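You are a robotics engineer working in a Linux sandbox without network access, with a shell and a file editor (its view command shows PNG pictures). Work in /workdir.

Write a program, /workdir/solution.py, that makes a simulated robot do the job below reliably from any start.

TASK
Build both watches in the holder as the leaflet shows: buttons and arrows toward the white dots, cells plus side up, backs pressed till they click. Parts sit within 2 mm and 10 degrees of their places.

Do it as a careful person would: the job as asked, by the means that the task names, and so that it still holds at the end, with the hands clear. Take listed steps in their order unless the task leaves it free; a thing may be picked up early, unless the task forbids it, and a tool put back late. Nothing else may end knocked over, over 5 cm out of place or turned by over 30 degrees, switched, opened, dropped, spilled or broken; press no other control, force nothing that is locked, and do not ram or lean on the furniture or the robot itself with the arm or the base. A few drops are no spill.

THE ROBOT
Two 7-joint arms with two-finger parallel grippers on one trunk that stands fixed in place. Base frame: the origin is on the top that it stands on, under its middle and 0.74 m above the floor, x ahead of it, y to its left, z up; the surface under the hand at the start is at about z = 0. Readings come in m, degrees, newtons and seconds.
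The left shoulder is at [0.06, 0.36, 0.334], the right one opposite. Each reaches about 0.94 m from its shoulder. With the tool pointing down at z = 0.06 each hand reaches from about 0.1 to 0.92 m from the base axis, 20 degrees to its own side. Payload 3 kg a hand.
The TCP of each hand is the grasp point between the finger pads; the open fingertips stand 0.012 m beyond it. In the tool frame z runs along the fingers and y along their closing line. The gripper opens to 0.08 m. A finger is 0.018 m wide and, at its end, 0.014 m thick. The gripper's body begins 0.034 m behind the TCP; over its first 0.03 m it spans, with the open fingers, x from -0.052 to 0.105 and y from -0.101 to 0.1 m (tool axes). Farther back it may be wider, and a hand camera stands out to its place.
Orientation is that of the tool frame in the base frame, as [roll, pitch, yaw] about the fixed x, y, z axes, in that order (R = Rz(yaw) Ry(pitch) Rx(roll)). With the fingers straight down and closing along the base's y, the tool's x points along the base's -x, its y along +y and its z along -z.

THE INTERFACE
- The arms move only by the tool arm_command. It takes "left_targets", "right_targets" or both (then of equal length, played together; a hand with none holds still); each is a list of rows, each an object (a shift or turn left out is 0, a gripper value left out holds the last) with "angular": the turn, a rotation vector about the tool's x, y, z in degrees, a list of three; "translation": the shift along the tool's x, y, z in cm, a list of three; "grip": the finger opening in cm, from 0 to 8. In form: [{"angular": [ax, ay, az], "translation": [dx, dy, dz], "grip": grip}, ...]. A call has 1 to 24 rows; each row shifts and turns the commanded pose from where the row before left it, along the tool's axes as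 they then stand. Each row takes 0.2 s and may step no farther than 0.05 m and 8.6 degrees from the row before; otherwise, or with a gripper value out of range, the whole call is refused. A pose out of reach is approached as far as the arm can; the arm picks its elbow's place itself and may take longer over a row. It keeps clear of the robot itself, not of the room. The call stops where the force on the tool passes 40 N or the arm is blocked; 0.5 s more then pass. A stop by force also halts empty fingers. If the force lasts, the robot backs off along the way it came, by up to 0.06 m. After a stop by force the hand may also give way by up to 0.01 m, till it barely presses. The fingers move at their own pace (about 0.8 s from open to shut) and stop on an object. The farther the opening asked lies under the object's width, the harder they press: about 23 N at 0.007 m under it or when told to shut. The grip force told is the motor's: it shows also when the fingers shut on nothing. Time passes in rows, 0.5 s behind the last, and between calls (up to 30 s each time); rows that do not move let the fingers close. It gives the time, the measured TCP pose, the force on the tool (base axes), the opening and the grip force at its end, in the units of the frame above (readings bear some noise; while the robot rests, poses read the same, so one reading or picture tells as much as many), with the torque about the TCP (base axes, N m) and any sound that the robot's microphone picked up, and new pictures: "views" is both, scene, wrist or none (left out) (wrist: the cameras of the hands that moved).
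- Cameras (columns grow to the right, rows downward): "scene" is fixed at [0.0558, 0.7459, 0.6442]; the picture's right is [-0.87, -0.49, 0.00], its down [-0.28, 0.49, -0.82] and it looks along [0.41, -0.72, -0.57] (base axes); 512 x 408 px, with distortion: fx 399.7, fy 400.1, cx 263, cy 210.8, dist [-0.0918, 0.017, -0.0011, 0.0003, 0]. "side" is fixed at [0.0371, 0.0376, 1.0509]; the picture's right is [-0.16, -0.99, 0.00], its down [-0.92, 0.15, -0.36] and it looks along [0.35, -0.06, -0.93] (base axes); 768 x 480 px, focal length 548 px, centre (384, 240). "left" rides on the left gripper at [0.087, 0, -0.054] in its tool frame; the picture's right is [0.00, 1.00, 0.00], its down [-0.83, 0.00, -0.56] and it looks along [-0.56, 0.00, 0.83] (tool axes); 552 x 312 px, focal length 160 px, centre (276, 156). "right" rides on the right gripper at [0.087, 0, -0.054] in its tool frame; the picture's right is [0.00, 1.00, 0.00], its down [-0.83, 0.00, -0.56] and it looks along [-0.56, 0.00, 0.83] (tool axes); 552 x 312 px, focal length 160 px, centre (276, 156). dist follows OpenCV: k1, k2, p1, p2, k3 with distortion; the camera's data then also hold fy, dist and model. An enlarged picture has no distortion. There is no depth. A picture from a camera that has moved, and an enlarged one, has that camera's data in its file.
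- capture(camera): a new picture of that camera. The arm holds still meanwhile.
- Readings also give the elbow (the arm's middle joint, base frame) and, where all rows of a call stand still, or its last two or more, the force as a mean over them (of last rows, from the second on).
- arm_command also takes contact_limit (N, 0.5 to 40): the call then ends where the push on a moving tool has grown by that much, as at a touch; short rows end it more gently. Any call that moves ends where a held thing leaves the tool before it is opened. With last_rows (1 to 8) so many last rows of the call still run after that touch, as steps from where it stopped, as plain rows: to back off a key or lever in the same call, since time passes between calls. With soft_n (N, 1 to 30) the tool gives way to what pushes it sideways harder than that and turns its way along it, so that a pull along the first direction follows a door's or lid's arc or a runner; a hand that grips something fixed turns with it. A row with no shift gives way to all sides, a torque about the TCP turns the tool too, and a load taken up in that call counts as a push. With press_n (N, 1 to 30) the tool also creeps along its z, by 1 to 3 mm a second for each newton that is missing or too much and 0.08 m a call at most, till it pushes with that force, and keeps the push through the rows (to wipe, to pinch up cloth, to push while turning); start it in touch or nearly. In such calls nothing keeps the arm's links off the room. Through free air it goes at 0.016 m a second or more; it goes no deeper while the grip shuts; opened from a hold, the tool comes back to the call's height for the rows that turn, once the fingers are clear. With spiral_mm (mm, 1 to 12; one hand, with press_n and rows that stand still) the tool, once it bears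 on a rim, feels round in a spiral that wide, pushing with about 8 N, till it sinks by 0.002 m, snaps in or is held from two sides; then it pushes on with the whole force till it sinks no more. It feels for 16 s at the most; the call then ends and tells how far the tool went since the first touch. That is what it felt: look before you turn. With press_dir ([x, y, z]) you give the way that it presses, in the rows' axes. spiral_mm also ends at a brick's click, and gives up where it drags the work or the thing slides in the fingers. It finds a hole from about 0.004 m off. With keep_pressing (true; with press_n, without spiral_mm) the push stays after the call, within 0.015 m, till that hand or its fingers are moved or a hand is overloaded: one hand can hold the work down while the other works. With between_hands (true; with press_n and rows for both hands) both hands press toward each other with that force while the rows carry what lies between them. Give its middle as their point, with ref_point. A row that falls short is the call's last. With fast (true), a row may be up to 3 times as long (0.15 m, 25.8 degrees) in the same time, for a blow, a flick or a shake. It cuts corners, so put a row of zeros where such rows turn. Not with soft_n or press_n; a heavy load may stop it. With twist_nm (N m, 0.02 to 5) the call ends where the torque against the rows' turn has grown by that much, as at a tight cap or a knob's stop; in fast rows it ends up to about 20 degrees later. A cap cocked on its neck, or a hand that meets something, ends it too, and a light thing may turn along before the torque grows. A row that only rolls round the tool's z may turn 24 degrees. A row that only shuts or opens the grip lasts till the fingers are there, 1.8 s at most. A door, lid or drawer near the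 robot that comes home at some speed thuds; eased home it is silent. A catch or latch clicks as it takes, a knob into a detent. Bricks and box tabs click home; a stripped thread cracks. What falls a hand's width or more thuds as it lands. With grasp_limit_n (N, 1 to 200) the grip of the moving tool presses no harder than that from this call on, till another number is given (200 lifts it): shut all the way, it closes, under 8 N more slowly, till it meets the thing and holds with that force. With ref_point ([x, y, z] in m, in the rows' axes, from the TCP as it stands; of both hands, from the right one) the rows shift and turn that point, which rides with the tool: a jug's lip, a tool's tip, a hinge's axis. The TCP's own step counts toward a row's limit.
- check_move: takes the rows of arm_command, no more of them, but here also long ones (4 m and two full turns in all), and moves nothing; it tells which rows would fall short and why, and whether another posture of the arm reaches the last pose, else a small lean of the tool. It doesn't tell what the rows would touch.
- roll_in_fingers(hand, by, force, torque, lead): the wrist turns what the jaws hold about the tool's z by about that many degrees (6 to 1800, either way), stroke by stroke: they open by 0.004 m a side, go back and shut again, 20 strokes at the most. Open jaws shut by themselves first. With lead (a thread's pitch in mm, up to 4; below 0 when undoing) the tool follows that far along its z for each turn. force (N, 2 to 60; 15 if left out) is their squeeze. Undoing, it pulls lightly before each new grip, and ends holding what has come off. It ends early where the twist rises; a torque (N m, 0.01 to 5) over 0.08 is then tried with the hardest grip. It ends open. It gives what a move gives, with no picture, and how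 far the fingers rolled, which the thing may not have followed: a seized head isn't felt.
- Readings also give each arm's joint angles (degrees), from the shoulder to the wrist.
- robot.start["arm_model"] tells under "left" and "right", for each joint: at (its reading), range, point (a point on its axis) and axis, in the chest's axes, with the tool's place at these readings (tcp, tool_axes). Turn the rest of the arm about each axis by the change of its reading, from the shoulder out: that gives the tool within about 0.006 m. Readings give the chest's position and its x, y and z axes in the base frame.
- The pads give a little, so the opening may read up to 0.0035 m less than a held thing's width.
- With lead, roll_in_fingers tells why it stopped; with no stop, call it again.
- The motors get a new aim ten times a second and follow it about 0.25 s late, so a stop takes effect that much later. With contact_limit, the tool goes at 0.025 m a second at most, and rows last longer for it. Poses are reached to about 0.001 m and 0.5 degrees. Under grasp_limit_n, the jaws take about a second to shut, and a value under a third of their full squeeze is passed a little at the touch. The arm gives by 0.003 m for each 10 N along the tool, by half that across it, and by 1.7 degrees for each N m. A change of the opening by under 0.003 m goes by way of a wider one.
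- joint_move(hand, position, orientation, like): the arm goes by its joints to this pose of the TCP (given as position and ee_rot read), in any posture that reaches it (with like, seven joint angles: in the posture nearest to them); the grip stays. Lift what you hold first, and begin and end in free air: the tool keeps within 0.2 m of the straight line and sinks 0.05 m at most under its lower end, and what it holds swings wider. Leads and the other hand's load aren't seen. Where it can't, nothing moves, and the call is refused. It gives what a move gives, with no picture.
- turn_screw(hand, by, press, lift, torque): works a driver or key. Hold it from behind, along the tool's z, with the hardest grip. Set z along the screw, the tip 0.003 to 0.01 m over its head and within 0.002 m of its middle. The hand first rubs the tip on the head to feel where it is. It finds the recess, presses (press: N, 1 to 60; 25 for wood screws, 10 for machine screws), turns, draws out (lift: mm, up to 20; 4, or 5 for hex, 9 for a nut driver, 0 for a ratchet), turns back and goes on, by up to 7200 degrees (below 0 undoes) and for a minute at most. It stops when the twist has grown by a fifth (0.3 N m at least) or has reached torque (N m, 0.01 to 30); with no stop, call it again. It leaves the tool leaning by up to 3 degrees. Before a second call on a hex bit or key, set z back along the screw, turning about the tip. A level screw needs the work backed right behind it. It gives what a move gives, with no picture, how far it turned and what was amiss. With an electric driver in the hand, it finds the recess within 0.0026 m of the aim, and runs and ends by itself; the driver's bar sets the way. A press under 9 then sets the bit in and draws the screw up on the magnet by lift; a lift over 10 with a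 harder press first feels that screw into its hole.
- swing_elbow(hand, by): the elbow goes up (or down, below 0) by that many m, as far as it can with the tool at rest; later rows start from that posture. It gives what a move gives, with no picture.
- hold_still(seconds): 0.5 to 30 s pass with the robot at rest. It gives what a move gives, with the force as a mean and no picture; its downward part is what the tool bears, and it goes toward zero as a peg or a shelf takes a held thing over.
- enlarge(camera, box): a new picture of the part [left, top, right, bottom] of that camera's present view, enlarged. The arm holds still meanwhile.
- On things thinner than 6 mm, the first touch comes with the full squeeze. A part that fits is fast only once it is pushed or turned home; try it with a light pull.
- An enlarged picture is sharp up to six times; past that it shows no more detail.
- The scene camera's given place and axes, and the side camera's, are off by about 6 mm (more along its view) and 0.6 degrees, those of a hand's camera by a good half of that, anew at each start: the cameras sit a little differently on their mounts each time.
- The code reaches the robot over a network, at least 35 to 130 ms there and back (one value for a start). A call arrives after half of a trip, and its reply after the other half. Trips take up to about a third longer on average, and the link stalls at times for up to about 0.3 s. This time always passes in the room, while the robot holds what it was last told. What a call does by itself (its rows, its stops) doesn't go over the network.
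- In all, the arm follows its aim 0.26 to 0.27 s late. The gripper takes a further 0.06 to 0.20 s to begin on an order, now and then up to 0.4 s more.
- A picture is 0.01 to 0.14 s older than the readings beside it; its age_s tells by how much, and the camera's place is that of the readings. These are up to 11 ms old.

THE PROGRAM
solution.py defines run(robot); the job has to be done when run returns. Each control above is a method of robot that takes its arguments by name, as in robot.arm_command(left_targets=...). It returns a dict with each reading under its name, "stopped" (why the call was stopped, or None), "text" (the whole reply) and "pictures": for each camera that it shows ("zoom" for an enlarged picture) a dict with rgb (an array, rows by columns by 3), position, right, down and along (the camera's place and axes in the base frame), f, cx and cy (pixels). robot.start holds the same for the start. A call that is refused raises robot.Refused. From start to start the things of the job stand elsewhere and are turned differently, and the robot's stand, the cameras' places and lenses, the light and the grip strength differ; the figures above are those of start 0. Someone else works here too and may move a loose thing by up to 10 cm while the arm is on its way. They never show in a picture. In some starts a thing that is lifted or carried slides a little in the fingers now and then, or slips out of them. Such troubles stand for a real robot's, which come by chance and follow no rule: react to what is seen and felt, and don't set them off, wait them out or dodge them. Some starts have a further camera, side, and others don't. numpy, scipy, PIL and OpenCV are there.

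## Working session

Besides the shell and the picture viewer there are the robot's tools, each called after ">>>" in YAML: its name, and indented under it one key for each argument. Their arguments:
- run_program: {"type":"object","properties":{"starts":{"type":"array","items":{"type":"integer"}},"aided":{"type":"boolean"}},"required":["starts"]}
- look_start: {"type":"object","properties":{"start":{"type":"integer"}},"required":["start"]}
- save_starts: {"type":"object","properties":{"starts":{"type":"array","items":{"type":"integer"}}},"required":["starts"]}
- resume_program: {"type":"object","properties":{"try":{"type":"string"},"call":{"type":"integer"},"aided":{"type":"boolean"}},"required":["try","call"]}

Start 0 reads:
t: 0.0
left_position: [0.6512, 0.146, 0.3501]
left_ee_rot: [-180.0, 0.0, 180.0]
left_force: [0.0, -0.6, 0.2]
left_moment: [0.02, -0.01, -0.02]
left_width: 0.0802
left_grasp_force: 0.0
left_joint angles: [14.1, 13.4, 6.4, 98.3, -1.6, 68.3, 20.9]
left_elbow: [0.2042, 0.3137, 0.6209]
right_position: [0.5802, -0.3743, 0.3455]
right_ee_rot: [180.0, 0.0, 180.0]
right_force: [-0.9, 0.1, -0.2]
right_moment: [0.02, 0.01, -0.01]
right_width: 0.0798
right_grasp_force: 0.0
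right_joint angles: [-1.5, -5.2, -0.1, 122.6, 0.0, 62.6, -1.6]
right_elbow: [0.1118, -0.3604, 0.6557]
chest position: [0.0, 0.0001, 0.3341]
chest axes: [[1.0, 0.0, 0.0], [0.0, 1.0, 0.0], [0.0, 0.0, 1.0]]
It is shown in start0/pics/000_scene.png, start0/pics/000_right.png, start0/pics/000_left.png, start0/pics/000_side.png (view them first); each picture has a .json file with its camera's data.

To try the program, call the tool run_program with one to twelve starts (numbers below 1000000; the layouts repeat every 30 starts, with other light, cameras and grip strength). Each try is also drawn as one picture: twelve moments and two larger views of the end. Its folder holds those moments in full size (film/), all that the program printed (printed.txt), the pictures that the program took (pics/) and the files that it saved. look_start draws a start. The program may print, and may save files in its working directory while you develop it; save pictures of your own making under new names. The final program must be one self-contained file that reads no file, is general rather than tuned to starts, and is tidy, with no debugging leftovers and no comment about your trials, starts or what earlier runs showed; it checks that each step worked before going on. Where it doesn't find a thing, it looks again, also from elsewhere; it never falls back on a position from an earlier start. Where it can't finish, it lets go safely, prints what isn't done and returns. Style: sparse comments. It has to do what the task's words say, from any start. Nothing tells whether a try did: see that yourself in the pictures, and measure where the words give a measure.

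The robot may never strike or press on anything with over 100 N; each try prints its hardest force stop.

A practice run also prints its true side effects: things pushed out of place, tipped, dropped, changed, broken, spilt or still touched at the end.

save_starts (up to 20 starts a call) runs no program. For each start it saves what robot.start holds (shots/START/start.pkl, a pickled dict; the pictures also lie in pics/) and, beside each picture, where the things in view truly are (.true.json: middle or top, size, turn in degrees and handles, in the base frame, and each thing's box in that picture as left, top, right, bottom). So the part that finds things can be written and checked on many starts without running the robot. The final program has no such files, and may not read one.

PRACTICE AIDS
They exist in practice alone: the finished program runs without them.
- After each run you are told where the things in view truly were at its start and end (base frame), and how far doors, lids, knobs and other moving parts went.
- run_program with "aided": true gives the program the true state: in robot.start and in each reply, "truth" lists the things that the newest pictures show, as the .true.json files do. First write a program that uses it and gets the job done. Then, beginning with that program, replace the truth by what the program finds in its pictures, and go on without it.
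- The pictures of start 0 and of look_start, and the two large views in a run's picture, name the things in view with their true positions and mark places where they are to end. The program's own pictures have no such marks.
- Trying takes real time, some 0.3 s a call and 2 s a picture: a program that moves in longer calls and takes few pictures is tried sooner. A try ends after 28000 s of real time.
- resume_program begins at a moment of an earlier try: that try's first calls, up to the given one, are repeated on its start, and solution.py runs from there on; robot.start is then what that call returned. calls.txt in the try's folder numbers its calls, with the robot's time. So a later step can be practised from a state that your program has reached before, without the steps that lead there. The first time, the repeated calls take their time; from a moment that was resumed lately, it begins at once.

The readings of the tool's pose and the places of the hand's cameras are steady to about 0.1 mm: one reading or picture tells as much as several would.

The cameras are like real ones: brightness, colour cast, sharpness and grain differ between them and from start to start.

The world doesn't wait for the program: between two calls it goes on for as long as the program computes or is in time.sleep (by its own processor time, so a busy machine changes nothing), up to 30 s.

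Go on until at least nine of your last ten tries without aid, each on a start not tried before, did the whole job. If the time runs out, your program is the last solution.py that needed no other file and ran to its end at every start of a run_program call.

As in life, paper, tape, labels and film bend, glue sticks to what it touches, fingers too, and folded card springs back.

```bash
cd /workdir; ls -laR . | head -50; cat start0/pics/*.json; nproc; free -g; python3 -V; pip list 2>/dev/null
```

```text
.:
total 16
drwxr-xr-x  4 agent agent 4096 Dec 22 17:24 .
drwxr-xr-x 22 root  root  4096 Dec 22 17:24 ..
drwxr-xr-x  2 agent agent 4096 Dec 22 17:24 pics
drwxr-xr-x  3 agent agent 4096 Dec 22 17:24 start0

./pics:
total 8
drwxr-xr-x 2 agent agent 4096 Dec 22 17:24 .
drwxr-xr-x 4 agent agent 4096 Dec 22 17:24 ..

./start0:
total 12
drwxr-xr-x 3 agent agent 4096 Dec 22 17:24 .
drwxr-xr-x 4 agent agent 4096 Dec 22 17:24 ..
drwxr-xr-x 2 agent agent 4096 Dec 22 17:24 pics

./start0/pics:
total 1156
drwxr-xr-x 2 agent agent   4096 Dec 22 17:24 .
drwxr-xr-x 3 agent agent   4096 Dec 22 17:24 ..
-rw-r--r-- 1 agent agent    194 Jan  1  1970 000_left.json
-rw-r--r-- 1 agent agent 204601 Jan  1  1970 000_left.png
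-rw-r--r-- 1 agent agent    195 Jan  1  1970 000_right.json
-rw-r--r-- 1 agent agent 201724 Jan  1  1970 000_right.png
-rw-r--r-- 1 agent agent    277 Jan  1  1970 000_scene.json
-rw-r--r-- 1 agent agent 284593 Jan  1  1970 000_scene.png
-rw-r--r-- 1 agent agent    198 Jan  1  1970 000_side.json
-rw-r--r-- 1 agent agent 459812 Jan  1  1970 000_side.png
{"position": [0.5644, 0.1455, 0.4042], "right": [0.0001, 1.0, 0.0012], "down": [0.8263, -0.0007, 0.5632], "along": [0.5632, 0.001, -0.8263], "f": 160.5, "cx": 276.0, "cy": 156.0, "age_s": 0.051}{"position": [0.4936, -0.3743, 0.3988], "right": [0.0002, 1.0, 0.0011], "down": [0.8264, -0.0007, 0.5631], "along": [0.5631, 0.0008, -0.8264], "f": 160.5, "cx": 276.0, "cy": 156.0, "age_s": 0.03}{"position": [0.0558, 0.7459, 0.6442], "right": [-0.8694, -0.4941, 0.0], "down": [-0.2803, 0.4933, -0.8235], "along": [0.4069, -0.7159, -0.5673], "f": 399.7, "cx": 263.0, "cy": 210.8, "fy": 400.1, "dist": [-0.0918, 0.017, -0.0011, 0.0003, 0], "model": "radial", "age_s": 0.053}{"position": [0.0371, 0.0376, 1.0509], "right": [-0.1611, -0.9869, 0.0], "down": [-0.921, 0.1504, -0.3594], "along": [0.3547, -0.0579, -0.9332], "f": 547.8, "cx": 384.0, "cy": 240.0, "age_s": 0.102}2
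               total        used        free      shared  buff/cache   available
Mem:               3           0           3           0           0           3
Swap:              0           0           0
Python 3.13.15
```

View /workdir/start0/pics/000_scene.png

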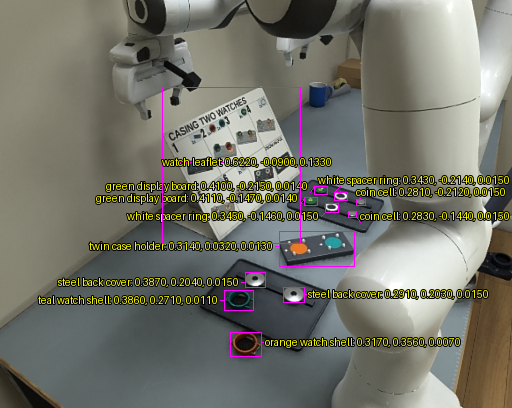

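View /workdir/start0/pics/000_side.png

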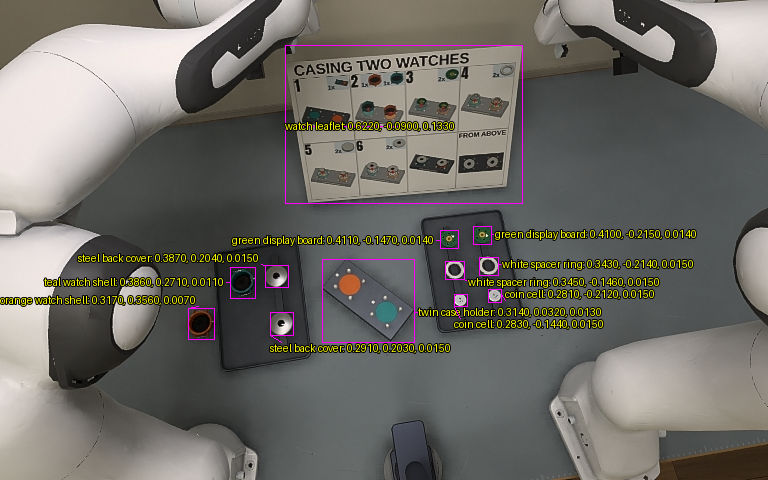

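View /workdir/start0/pics/000_left.png

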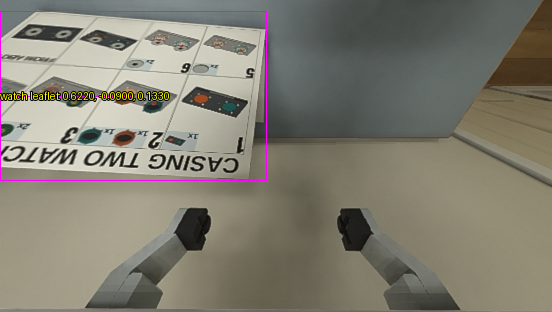

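View /workdir/start0/pics/000_right.png

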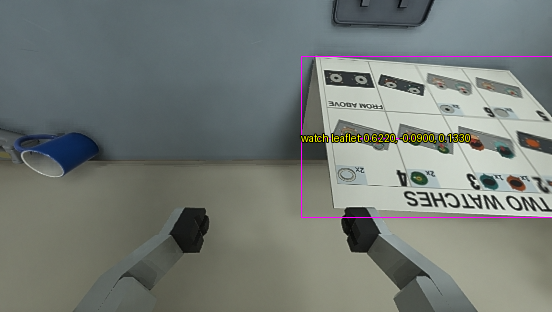

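>>> save_starts:
  starts: [0,1,2,3,4,5,6,7,8,9,10,11,12,13,14,15,16,17,18,19]

```text
shots/0: start.pkl, pics/000_scene.true.json, pics/000_right.true.json, pics/000_left.true.json, pics/000_side.true.json
shots/1: start.pkl, pics/000_scene.true.json, pics/000_right.true.json, pics/000_left.true.json, pics/000_side.true.json
shots/2: start.pkl, pics/000_scene.true.json, pics/000_right.true.json, pics/000_left.true.json, pics/000_side.true.json
shots/3: start.pkl, pics/000_scene.true.json, pics/000_right.true.json, pics/000_left.true.json, pics/000_side.true.json
shots/4: start.pkl, pics/000_scene.true.json, pics/000_right.true.json, pics/000_left.true.json, pics/000_side.true.json
shots/5: start.pkl, pics/000_scene.true.json, pics/000_right.true.json, pics/000_left.true.json, pics/000_side.true.json
shots/6: start.pkl, pics/000_scene.true.json, pics/000_right.true.json, pics/000_left.true.json, pics/000_side.true.json
shots/7: start.pkl, pics/000_scene.true.json, pics/000_right.true.json, pics/000_left.true.json, pics/000_side.true.json
shots/8: start.pkl, pics/000_scene.true.json, pics/000_right.true.json, pics/000_left.true.json, pics/000_side.true.json
shots/9: start.pkl, pics/000_scene.true.json, pics/000_right.true.json, pics/000_left.true.json, pics/000_side.true.json
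shots/10: start.pkl, pics/000_scene.true.json, pics/000_right.true.json, pics/000_left.true.json, pics/000_side.true.json
shots/11: start.pkl, pics/000_scene.true.json, pics/000_right.true.json, pics/000_left.true.json, pics/000_side.true.json
shots/12: start.pkl, pics/000_scene.true.json, pics/000_right.true.json, pics/000_left.true.json, pics/000_side.true.json
shots/13: start.pkl, pics/000_scene.true.json, pics/000_right.true.json, pics/000_left.true.json, pics/000_side.true.json
shots/14: start.pkl, pics/000_scene.true.json, pics/000_right.true.json, pics/000_left.true.json, pics/000_side.true.json
shots/15: start.pkl, pics/000_scene.true.json, pics/000_right.true.json, pics/000_left.true.json, pics/000_side.true.json
shots/16: start.pkl, pics/000_scene.true.json, pics/000_right.true.json, pics/000_left.true.json, pics/000_side.true.json
shots/17: start.pkl, pics/000_scene.true.json, pics/000_right.true.json, pics/000_left.true.json, pics/000_side.true.json
shots/18: start.pkl, pics/000_scene.true.json, pics/000_right.true.json, pics/000_left.true.json, pics/000_side.true.json
shots/19: start.pkl, pics/000_scene.true.json, pics/000_right.true.json, pics/000_left.true.json, pics/000_side.true.json
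```

```bash
cd /workdir; python3 -c "
import numpy, scipy, cv2, PIL; print(numpy.__version__, scipy.__version__, cv2.__version__, PIL.__version__)"; python3 -c "import matplotlib" ; python3 -c "import torch"; python3 -c "import sklearn"; which gcc g++
```

```text
2.3.5 1.16.1 4.12.0 12.3.0Traceback (most recent call last):
  File "<string>", line 1, in <module>
    import matplotlib
ModuleNotFoundError: No module named 'matplotlib'
Traceback (most recent call last):
  File "<string>", line 1, in <module>
    import torch
ModuleNotFoundError: No module named 'torch'
Traceback (most recent call last):
  File "<string>", line 1, in <module>
    import sklearn
ModuleNotFoundError: No module named 'sklearn'
which: no gcc in (/usr/local/sbin:/usr/local/bin:/usr/sbin:/usr/bin:/sbin:/bin)
which: no g++ in (/usr/local/sbin:/usr/local/bin:/usr/sbin:/usr/bin:/sbin:/bin)
```

```bash
cd /workdir; ls shots/0 shots/0/pics pics; cat shots/0/pics/000_side.true.json; echo; python3 -c "
import pickle
d=pickle.load(open('shots/0/start.pkl','rb'))
for k,v in d.items():
    if k!='pictures': print(k,':',v)
for k,v in d['pictures'].items(): print(k,{a:(b if a!='rgb' else b.shape) for a,b in v.items()})
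"
```

```text
pics:

shots/0:
pics
start.pkl

shots/0/pics:
000_left.json
000_left.png
000_left.true.json
000_right.json
000_right.png
000_right.true.json
000_scene.json
000_scene.png
000_scene.true.json
000_side.json
000_side.png
000_side.true.json
{"time_s": 0.0, "things": [{"name": "twin case holder", "centre": [0.314, 0.032, 0.013], "size": [0.17, 0.076, 0.026], "yaw": 43.0, "tilt": 0, "foot_top_z": [0.0, 0.026], "box": [322, 259, 414, 342]}, {"name": "teal watch shell", "centre": [0.386, 0.271, 0.011], "size": [0.049, 0.057, 0.014], "yaw": -81.0, "tilt": 0, "foot_top_z": [0.004, 0.018], "box": [230, 267, 255, 298]}, {"name": "green display board", "centre": [0.411, -0.147, 0.014], "size": [0.035, 0.037, 0.004], "yaw": -67.0, "tilt": 0, "foot_top_z": [0.012, 0.016], "box": [440, 230, 458, 248]}, {"name": "white spacer ring", "centre": [0.345, -0.146, 0.015], "size": [0.037, 0.037, 0.005], "yaw": -92.0, "tilt": 0, "foot_top_z": [0.012, 0.017], "box": [445, 261, 464, 279]}, {"name": "coin cell", "centre": [0.283, -0.144, 0.015], "size": [0.024, 0.024, 0.005], "yaw": -92.0, "tilt": 0, "foot_top_z": [0.012, 0.017], "box": [454, 294, 467, 306]}, {"name": "orange watch shell", "centre": [0.317, 0.356, 0.007], "size": [0.049, 0.057, 0.014], "yaw": -90.0, "tilt": 0, "foot_top_z": [0.0, 0.014], "box": [188, 308, 214, 339]}, {"name": "green display board", "centre": [0.41, -0.215, 0.014], "size": [0.035, 0.037, 0.004], "yaw": -112.0, "tilt": 0, "foot_top_z": [0.012, 0.016], "box": [473, 226, 491, 244]}, {"name": "white spacer ring", "centre": [0.343, -0.214, 0.015], "size": [0.037, 0.037, 0.005], "yaw": -92.0, "tilt": 0, "foot_top_z": [0.012, 0.017], "box": [479, 257, 498, 275]}, {"name": "coin cell", "centre": [0.281, -0.212, 0.015], "size": [0.024, 0.024, 0.005], "yaw": -52.0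, "tilt": 0, "foot_top_z": [0.012, 0.017], "box": [488, 289, 501, 302]}, {"name": "steel back cover", "centre": [0.387, 0.204, 0.015], "size": [0.044, 0.044, 0.006], "yaw": -89.0, "tilt": 0, "foot_top_z": [0.012, 0.018], "box": [265, 265, 288, 287]}, {"name": "steel back cover", "centre": [0.291, 0.203, 0.015], "size": [0.044, 0.044, 0.006], "yaw": -89.0, "tilt": 0, "foot_top_z": [0.012, 0.018], "box": [270, 312, 293, 335]}, {"name": "watch leaflet", "centre": [0.622, -0.09, 0.133], "size": [0.42, 0.193, 0.265], "yaw": -94.0, "tilt": 0, "foot_top_z": [0.0, 0.265], "box": [285, 45, 522, 203]}]}
stopped : None
text : t: 0.0
left_position: [0.6512, 0.146, 0.3501]
left_ee_rot: [-180.0, 0.0, 180.0]
left_force: [0.0, -0.6, 0.2]
left_moment: [0.02, -0.01, -0.02]
left_width: 0.0802
left_grasp_force: 0.0
left_joint angles: [14.1, 13.4, 6.4, 98.3, -1.6, 68.3, 20.9]
left_elbow: [0.2042, 0.3137, 0.6209]
right_position: [0.5802, -0.3743, 0.3455]
right_ee_rot: [180.0, 0.0, 180.0]
right_force: [-0.9, 0.1, -0.2]
right_moment: [0.02, 0.01, -0.01]
right_width: 0.0798
right_grasp_force: 0.0
right_joint angles: [-1.5, -5.2, -0.1, 122.6, 0.0, 62.6, -1.6]
right_elbow: [0.1118, -0.3604, 0.6557]
chest position: [0.0, 0.0001, 0.3341]
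chest axes: [[1.0, 0.0, 0.0], [0.0, 1.0, 0.0], [0.0, 0.0, 1.0]]
t : 0.0
left_position : [0.6512, 0.146, 0.3501]
left_ee_rot : [-180.0, 0.0, 180.0]
left_force : [0.0, -0.6, 0.2]
left_moment : [0.02, -0.01, -0.02]
left_width : 0.0802
left_grasp_force : 0.0
left_joint angles : [14.1, 13.4, 6.4, 98.3, -1.6, 68.3, 20.9]
left_elbow : [0.2042, 0.3137, 0.6209]
right_position : [0.5802, -0.3743, 0.3455]
right_ee_rot : [180.0, 0.0, 180.0]
right_force : [-0.9, 0.1, -0.2]
right_moment : [0.02, 0.01, -0.01]
right_width : 0.0798
right_grasp_force : 0.0
right_joint angles : [-1.5, -5.2, -0.1, 122.6, 0.0, 62.6, -1.6]
right_elbow : [0.1118, -0.3604, 0.6557]
chest position : [0.0, 0.0001, 0.3341]
chest axes : [[1.0, 0.0, 0.0], [0.0, 1.0, 0.0], [0.0, 0.0, 1.0]]
arm_model : {'left': {'at': [14.14, 13.44, 6.38, 98.32, -1.6, 68.33, 20.94], 'range': [[-164.0, 164.0], [-99.0, 99.0], [-164.0, 164.0], [6.0, 174.0], [-164.0, 164.0], [-33.0, 179.0], [-209.0, 119.0]], 'point': [[0.06, 0.36, 0.0], [0.06, 0.36, 0.0], [0.1312, 0.3421, 0.3074], [0.2063, 0.3137, 0.2883], [0.5689, 0.1774, 0.2232], [0.5689, 0.1774, 0.2232], [0.6511, 0.146, 0.1162]], 'axis': [[0.0, 0.0, -1.0], [0.2443, 0.9697, 0.0], [-0.2254, 0.0568, -0.9726], [0.3476, 0.9373, -0.0258], [-0.868, 0.3321, 0.3693], [0.3574, 0.934, 0.0001], [-0.0001, 0.0, 1.0]], 'slides': [False, False, False, False, False, False, False], 'tcp': [0.6511, 0.146, 0.0162], 'tool_axes': [[-1.0, 0.0, -0.0001], [0.0, 1.0, 0.0], [0.0001, 0.0, -1.0]]}, 'right': {'at': [-1.53, -5.2, -0.05, 122.62, -0.01, 62.58, -1.58], 'range': [[-164.0, 164.0], [-99.0, 99.0], [-164.0, 164.0], [6.0, 174.0], [-164.0, 164.0], [-33.0, 179.0], [-209.0, 119.0]], 'point': [[0.06, -0.36, 0.0], [0.06, -0.36, 0.0], [0.0313, -0.3592, 0.3147], [0.1135, -0.3615, 0.3222], [0.4922, -0.3719, 0.2187],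 [0.4922, -0.3719, 0.2187], [0.5802, -0.3744, 0.1117]], 'axis': [[0.0, 0.0, 1.0], [0.0267, 0.9996, 0.0], [-0.0907, 0.0024, 0.9959], [0.0276, 0.9996, 0.0001], [0.8874, -0.0244, -0.4604], [0.0275, 0.9996, 0.0], [0.0001, 0.0, -1.0]], 'slides': [False, False, False, False, False, False, False], 'tcp': [0.5802, -0.3744, 0.0117], 'tool_axes': [[-1.0, 0.0, -0.0001], [0.0, 1.0, 0.0], [0.0001, 0.0, -1.0]]}}
scene {'position': array([0.0558, 0.7459, 0.6442]), 'right': array([-0.8694, -0.4941,  0.    ]), 'down': array([-0.2803,  0.4933, -0.8235]), 'along': array([ 0.4069, -0.7159, -0.5673]), 'f': 399.7, 'cx': 263.0, 'cy': 210.8, 'fy': 400.1, 'dist': array([-0.0918,  0.017 , -0.0011,  0.0003,  0.    ]), 'model': 'radial', 'age_s': 0.053, 'rgb': (408, 512, 3)}
right {'position': array([ 0.4936, -0.3743,  0.3988]), 'right': array([2.0e-04, 1.0e+00, 1.1e-03]), 'down': array([ 8.264e-01, -7.000e-04,  5.631e-01]), 'along': array([ 5.631e-01,  8.000e-04, -8.264e-01]), 'f': 160.5, 'cx': 276.0, 'cy': 156.0, 'age_s': 0.03, 'rgb': (312, 552, 3)}
left {'position': array([0.5644, 0.1455, 0.4042]), 'right': array([1.0e-04, 1.0e+00, 1.2e-03]), 'down': array([ 8.263e-01, -7.000e-04,  5.632e-01]), 'along': array([ 0.5632,  0.001 , -0.8263]), 'f': 160.5, 'cx': 276.0, 'cy': 156.0, 'age_s': 0.051, 'rgb': (312, 552, 3)}
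side {'position': array([0.0371, 0.0376, 1.0509]), 'right': array([-0.1611, -0.9869,  0.    ]), 'down': array([-0.921 ,  0.1504, -0.3594]), 'along': array([ 0.3547, -0.0579, -0.9332]), 'f': 547.8, 'cx': 384.0, 'cy': 240.0, 'age_s': 0.102, 'rgb': (480, 768, 3)}
```

>>> save_starts:
  starts: [20,21,22,23,24,25,26,27,28,29]

```text
shots/20: start.pkl, pics/000_scene.true.json, pics/000_right.true.json, pics/000_left.true.json, pics/000_side.true.json
shots/21: start.pkl, pics/000_scene.true.json, pics/000_right.true.json, pics/000_left.true.json, pics/000_side.true.json
shots/22: start.pkl, pics/000_scene.true.json, pics/000_right.true.json, pics/000_left.true.json, pics/000_side.true.json
shots/23: start.pkl, pics/000_scene.true.json, pics/000_right.true.json, pics/000_left.true.json, pics/000_side.true.json
shots/24: start.pkl, pics/000_scene.true.json, pics/000_right.true.json, pics/000_left.true.json, pics/000_side.true.json
shots/25: start.pkl, pics/000_scene.true.json, pics/000_right.true.json, pics/000_left.true.json, pics/000_side.true.json
shots/26: start.pkl, pics/000_scene.true.json, pics/000_right.true.json, pics/000_left.true.json, pics/000_side.true.json
shots/27: start.pkl, pics/000_scene.true.json, pics/000_right.true.json, pics/000_left.true.json, pics/000_side.true.json
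shots/28: start.pkl, pics/000_scene.true.json, pics/000_right.true.json, pics/000_left.true.json, pics/000_side.true.json
shots/29: start.pkl, pics/000_scene.true.json, pics/000_right.true.json, pics/000_left.true.json, pics/000_side.true.json
```

```bash
cd /workdir; mkdir -p dev view; cat > dev/survey.py <<'E'
import pickle, json, glob, numpy as np, cv2, os
ims=[];sc=[]
for s in range(20):
    d=pickle.load(open(f'shots/{s}/start.pkl','rb'))
    print(s, list(d['pictures']), d['left_position'], d['right_position'], d['chest position'], d['pictures']['scene']['position'])
    if 'side' in d['pictures']: ims.append(cv2.resize(d['pictures']['side']['rgb'],(512,320),interpolation=cv2.INTER_AREA))
    sc.append(d['pictures']['scene']['rgb'])
def grid(l,n):
    while len(l)%n: l.append(np.zeros_like(l[0]))
    return np.vstack([np.hstack(l[i:i+n]) for i in range(0,len(l),n)])[...,::-1]
cv2.imwrite('view/side.png',grid(ims[:12],3))
cv2.imwrite('view/scene.png',grid(sc[:12],4))
E
python3 dev/survey.py
```

```text
0 ['scene', 'right', 'left', 'side'] [0.6512, 0.146, 0.3501] [0.5802, -0.3743, 0.3455] [0.0, 0.0001, 0.3341] [0.0558 0.7459 0.6442]
1 ['scene', 'right', 'left', 'side'] [0.5293, 0.2997, 0.2955] [0.5334, -0.109, 0.2984] [-0.0001, 0.0, 0.334] [-0.1299 -0.3373  0.8403]
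2 ['scene', 'right', 'left', 'side'] [0.5988, -0.0203, 0.2841] [0.4227, -0.3979, 0.3263] [0.0002, 0.0001, 0.334] [0.1706 0.5837 0.6901]
3 ['scene', 'right', 'left', 'side'] [0.5477, 0.1467, 0.3217] [0.5004, -0.2925, 0.3034] [0.0001, 0.0002, 0.3339] [ 0.24   -0.6521  0.6857]
4 ['scene', 'right', 'left', 'side'] [0.5177, 0.2131, 0.2748] [0.5422, -0.1803, 0.3032] [-0.0002, -0.0001, 0.3338] [ 0.2833 -0.5889  0.7043]
5 ['scene', 'right', 'left', 'side'] [0.5552, 0.0718, 0.3275] [0.428, -0.2995, 0.3353] [0.0002, -0.0001, 0.3339] [0.1576 0.7942 0.6791]
6 ['scene', 'right', 'left', 'side'] [0.5505, 0.1007, 0.258] [0.526, -0.3825, 0.3426] [0.0002, -0.0001, 0.3339] [ 0.2169 -0.6376  0.834 ]
7 ['scene', 'right', 'left', 'side'] [0.574, 0.3337, 0.3185] [0.6266, -0.2518, 0.3231] [0.0002, -0.0002, 0.334] [0.3428 0.8204 0.8391]
8 ['scene', 'right', 'left', 'side'] [0.5563, -0.0623, 0.3171] [0.3118, -0.4557, 0.3418] [0.0001, -0.0, 0.334] [ 0.5462 -0.7392  0.6909]
9 ['scene', 'right', 'left', 'side'] [0.6296, 0.1348, 0.273] [0.4283, -0.3456, 0.3157] [0.0002, 0.0, 0.3339] [0.4582 0.7037 0.7744]
10 ['scene', 'right', 'left', 'side'] [0.6266, 0.2269, 0.2516] [0.515, -0.2797, 0.2574] [0.0001, 0.0, 0.3339] [0.031  0.6894 0.6605]
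11 ['scene', 'right', 'left', 'side'] [0.5517, 0.0957, 0.2499] [0.5657, -0.3301, 0.3284] [-0.0001, -0.0001, 0.3338] [ 0.128  -0.7462  0.6636]
12 ['scene', 'right', 'left', 'side'] [0.525, 0.1875, 0.2889] [0.5676, -0.2707, 0.2865] [-0.0001, 0.0001, 0.334] [-0.0976  0.0142  0.8864]
13 ['scene', 'right', 'left', 'side'] [0.5802, 0.0416, 0.2873] [0.4246, -0.3418, 0.2568] [0.0001, -0.0, 0.334] [ 0.1487 -0.7334  0.6303]
14 ['scene', 'right', 'left', 'side'] [0.6326, 0.1545, 0.3242] [0.5961, -0.3477, 0.2488] [0.0002, -0.0002, 0.3342] [0.4483 0.6052 0.9164]
15 ['scene', 'right', 'left', 'side'] [0.6368, -0.0181, 0.3091] [0.4924, -0.4567, 0.2799] [0.0, -0.0002, 0.334] [0.5982 0.5186 0.7176]
16 ['scene', 'right', 'left', 'side'] [0.5675, 0.1726, 0.3078] [0.5087, -0.2692, 0.2442] [0.0001, 0.0001, 0.334] [0.284  0.8438 1.1771]
17 ['scene', 'right', 'left', 'side'] [0.5676, -0.0337, 0.3074] [0.4467, -0.4009, 0.3002] [0.0, 0.0, 0.334] [0.069  0.6661 0.6472]
18 ['scene', 'right', 'left', 'side'] [0.6196, 0.0814, 0.2718] [0.4308, -0.2995, 0.2571] [0.0001, 0.0002, 0.334] [ 0.1374 -0.5905  0.7634]
19 ['scene', 'right', 'left', 'side'] [0.5532, 0.0584, 0.34] [0.5625, -0.3452, 0.2648] [0.0, 0.0, 0.3339] [ 0.3094 -0.6629  0.7708]
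```

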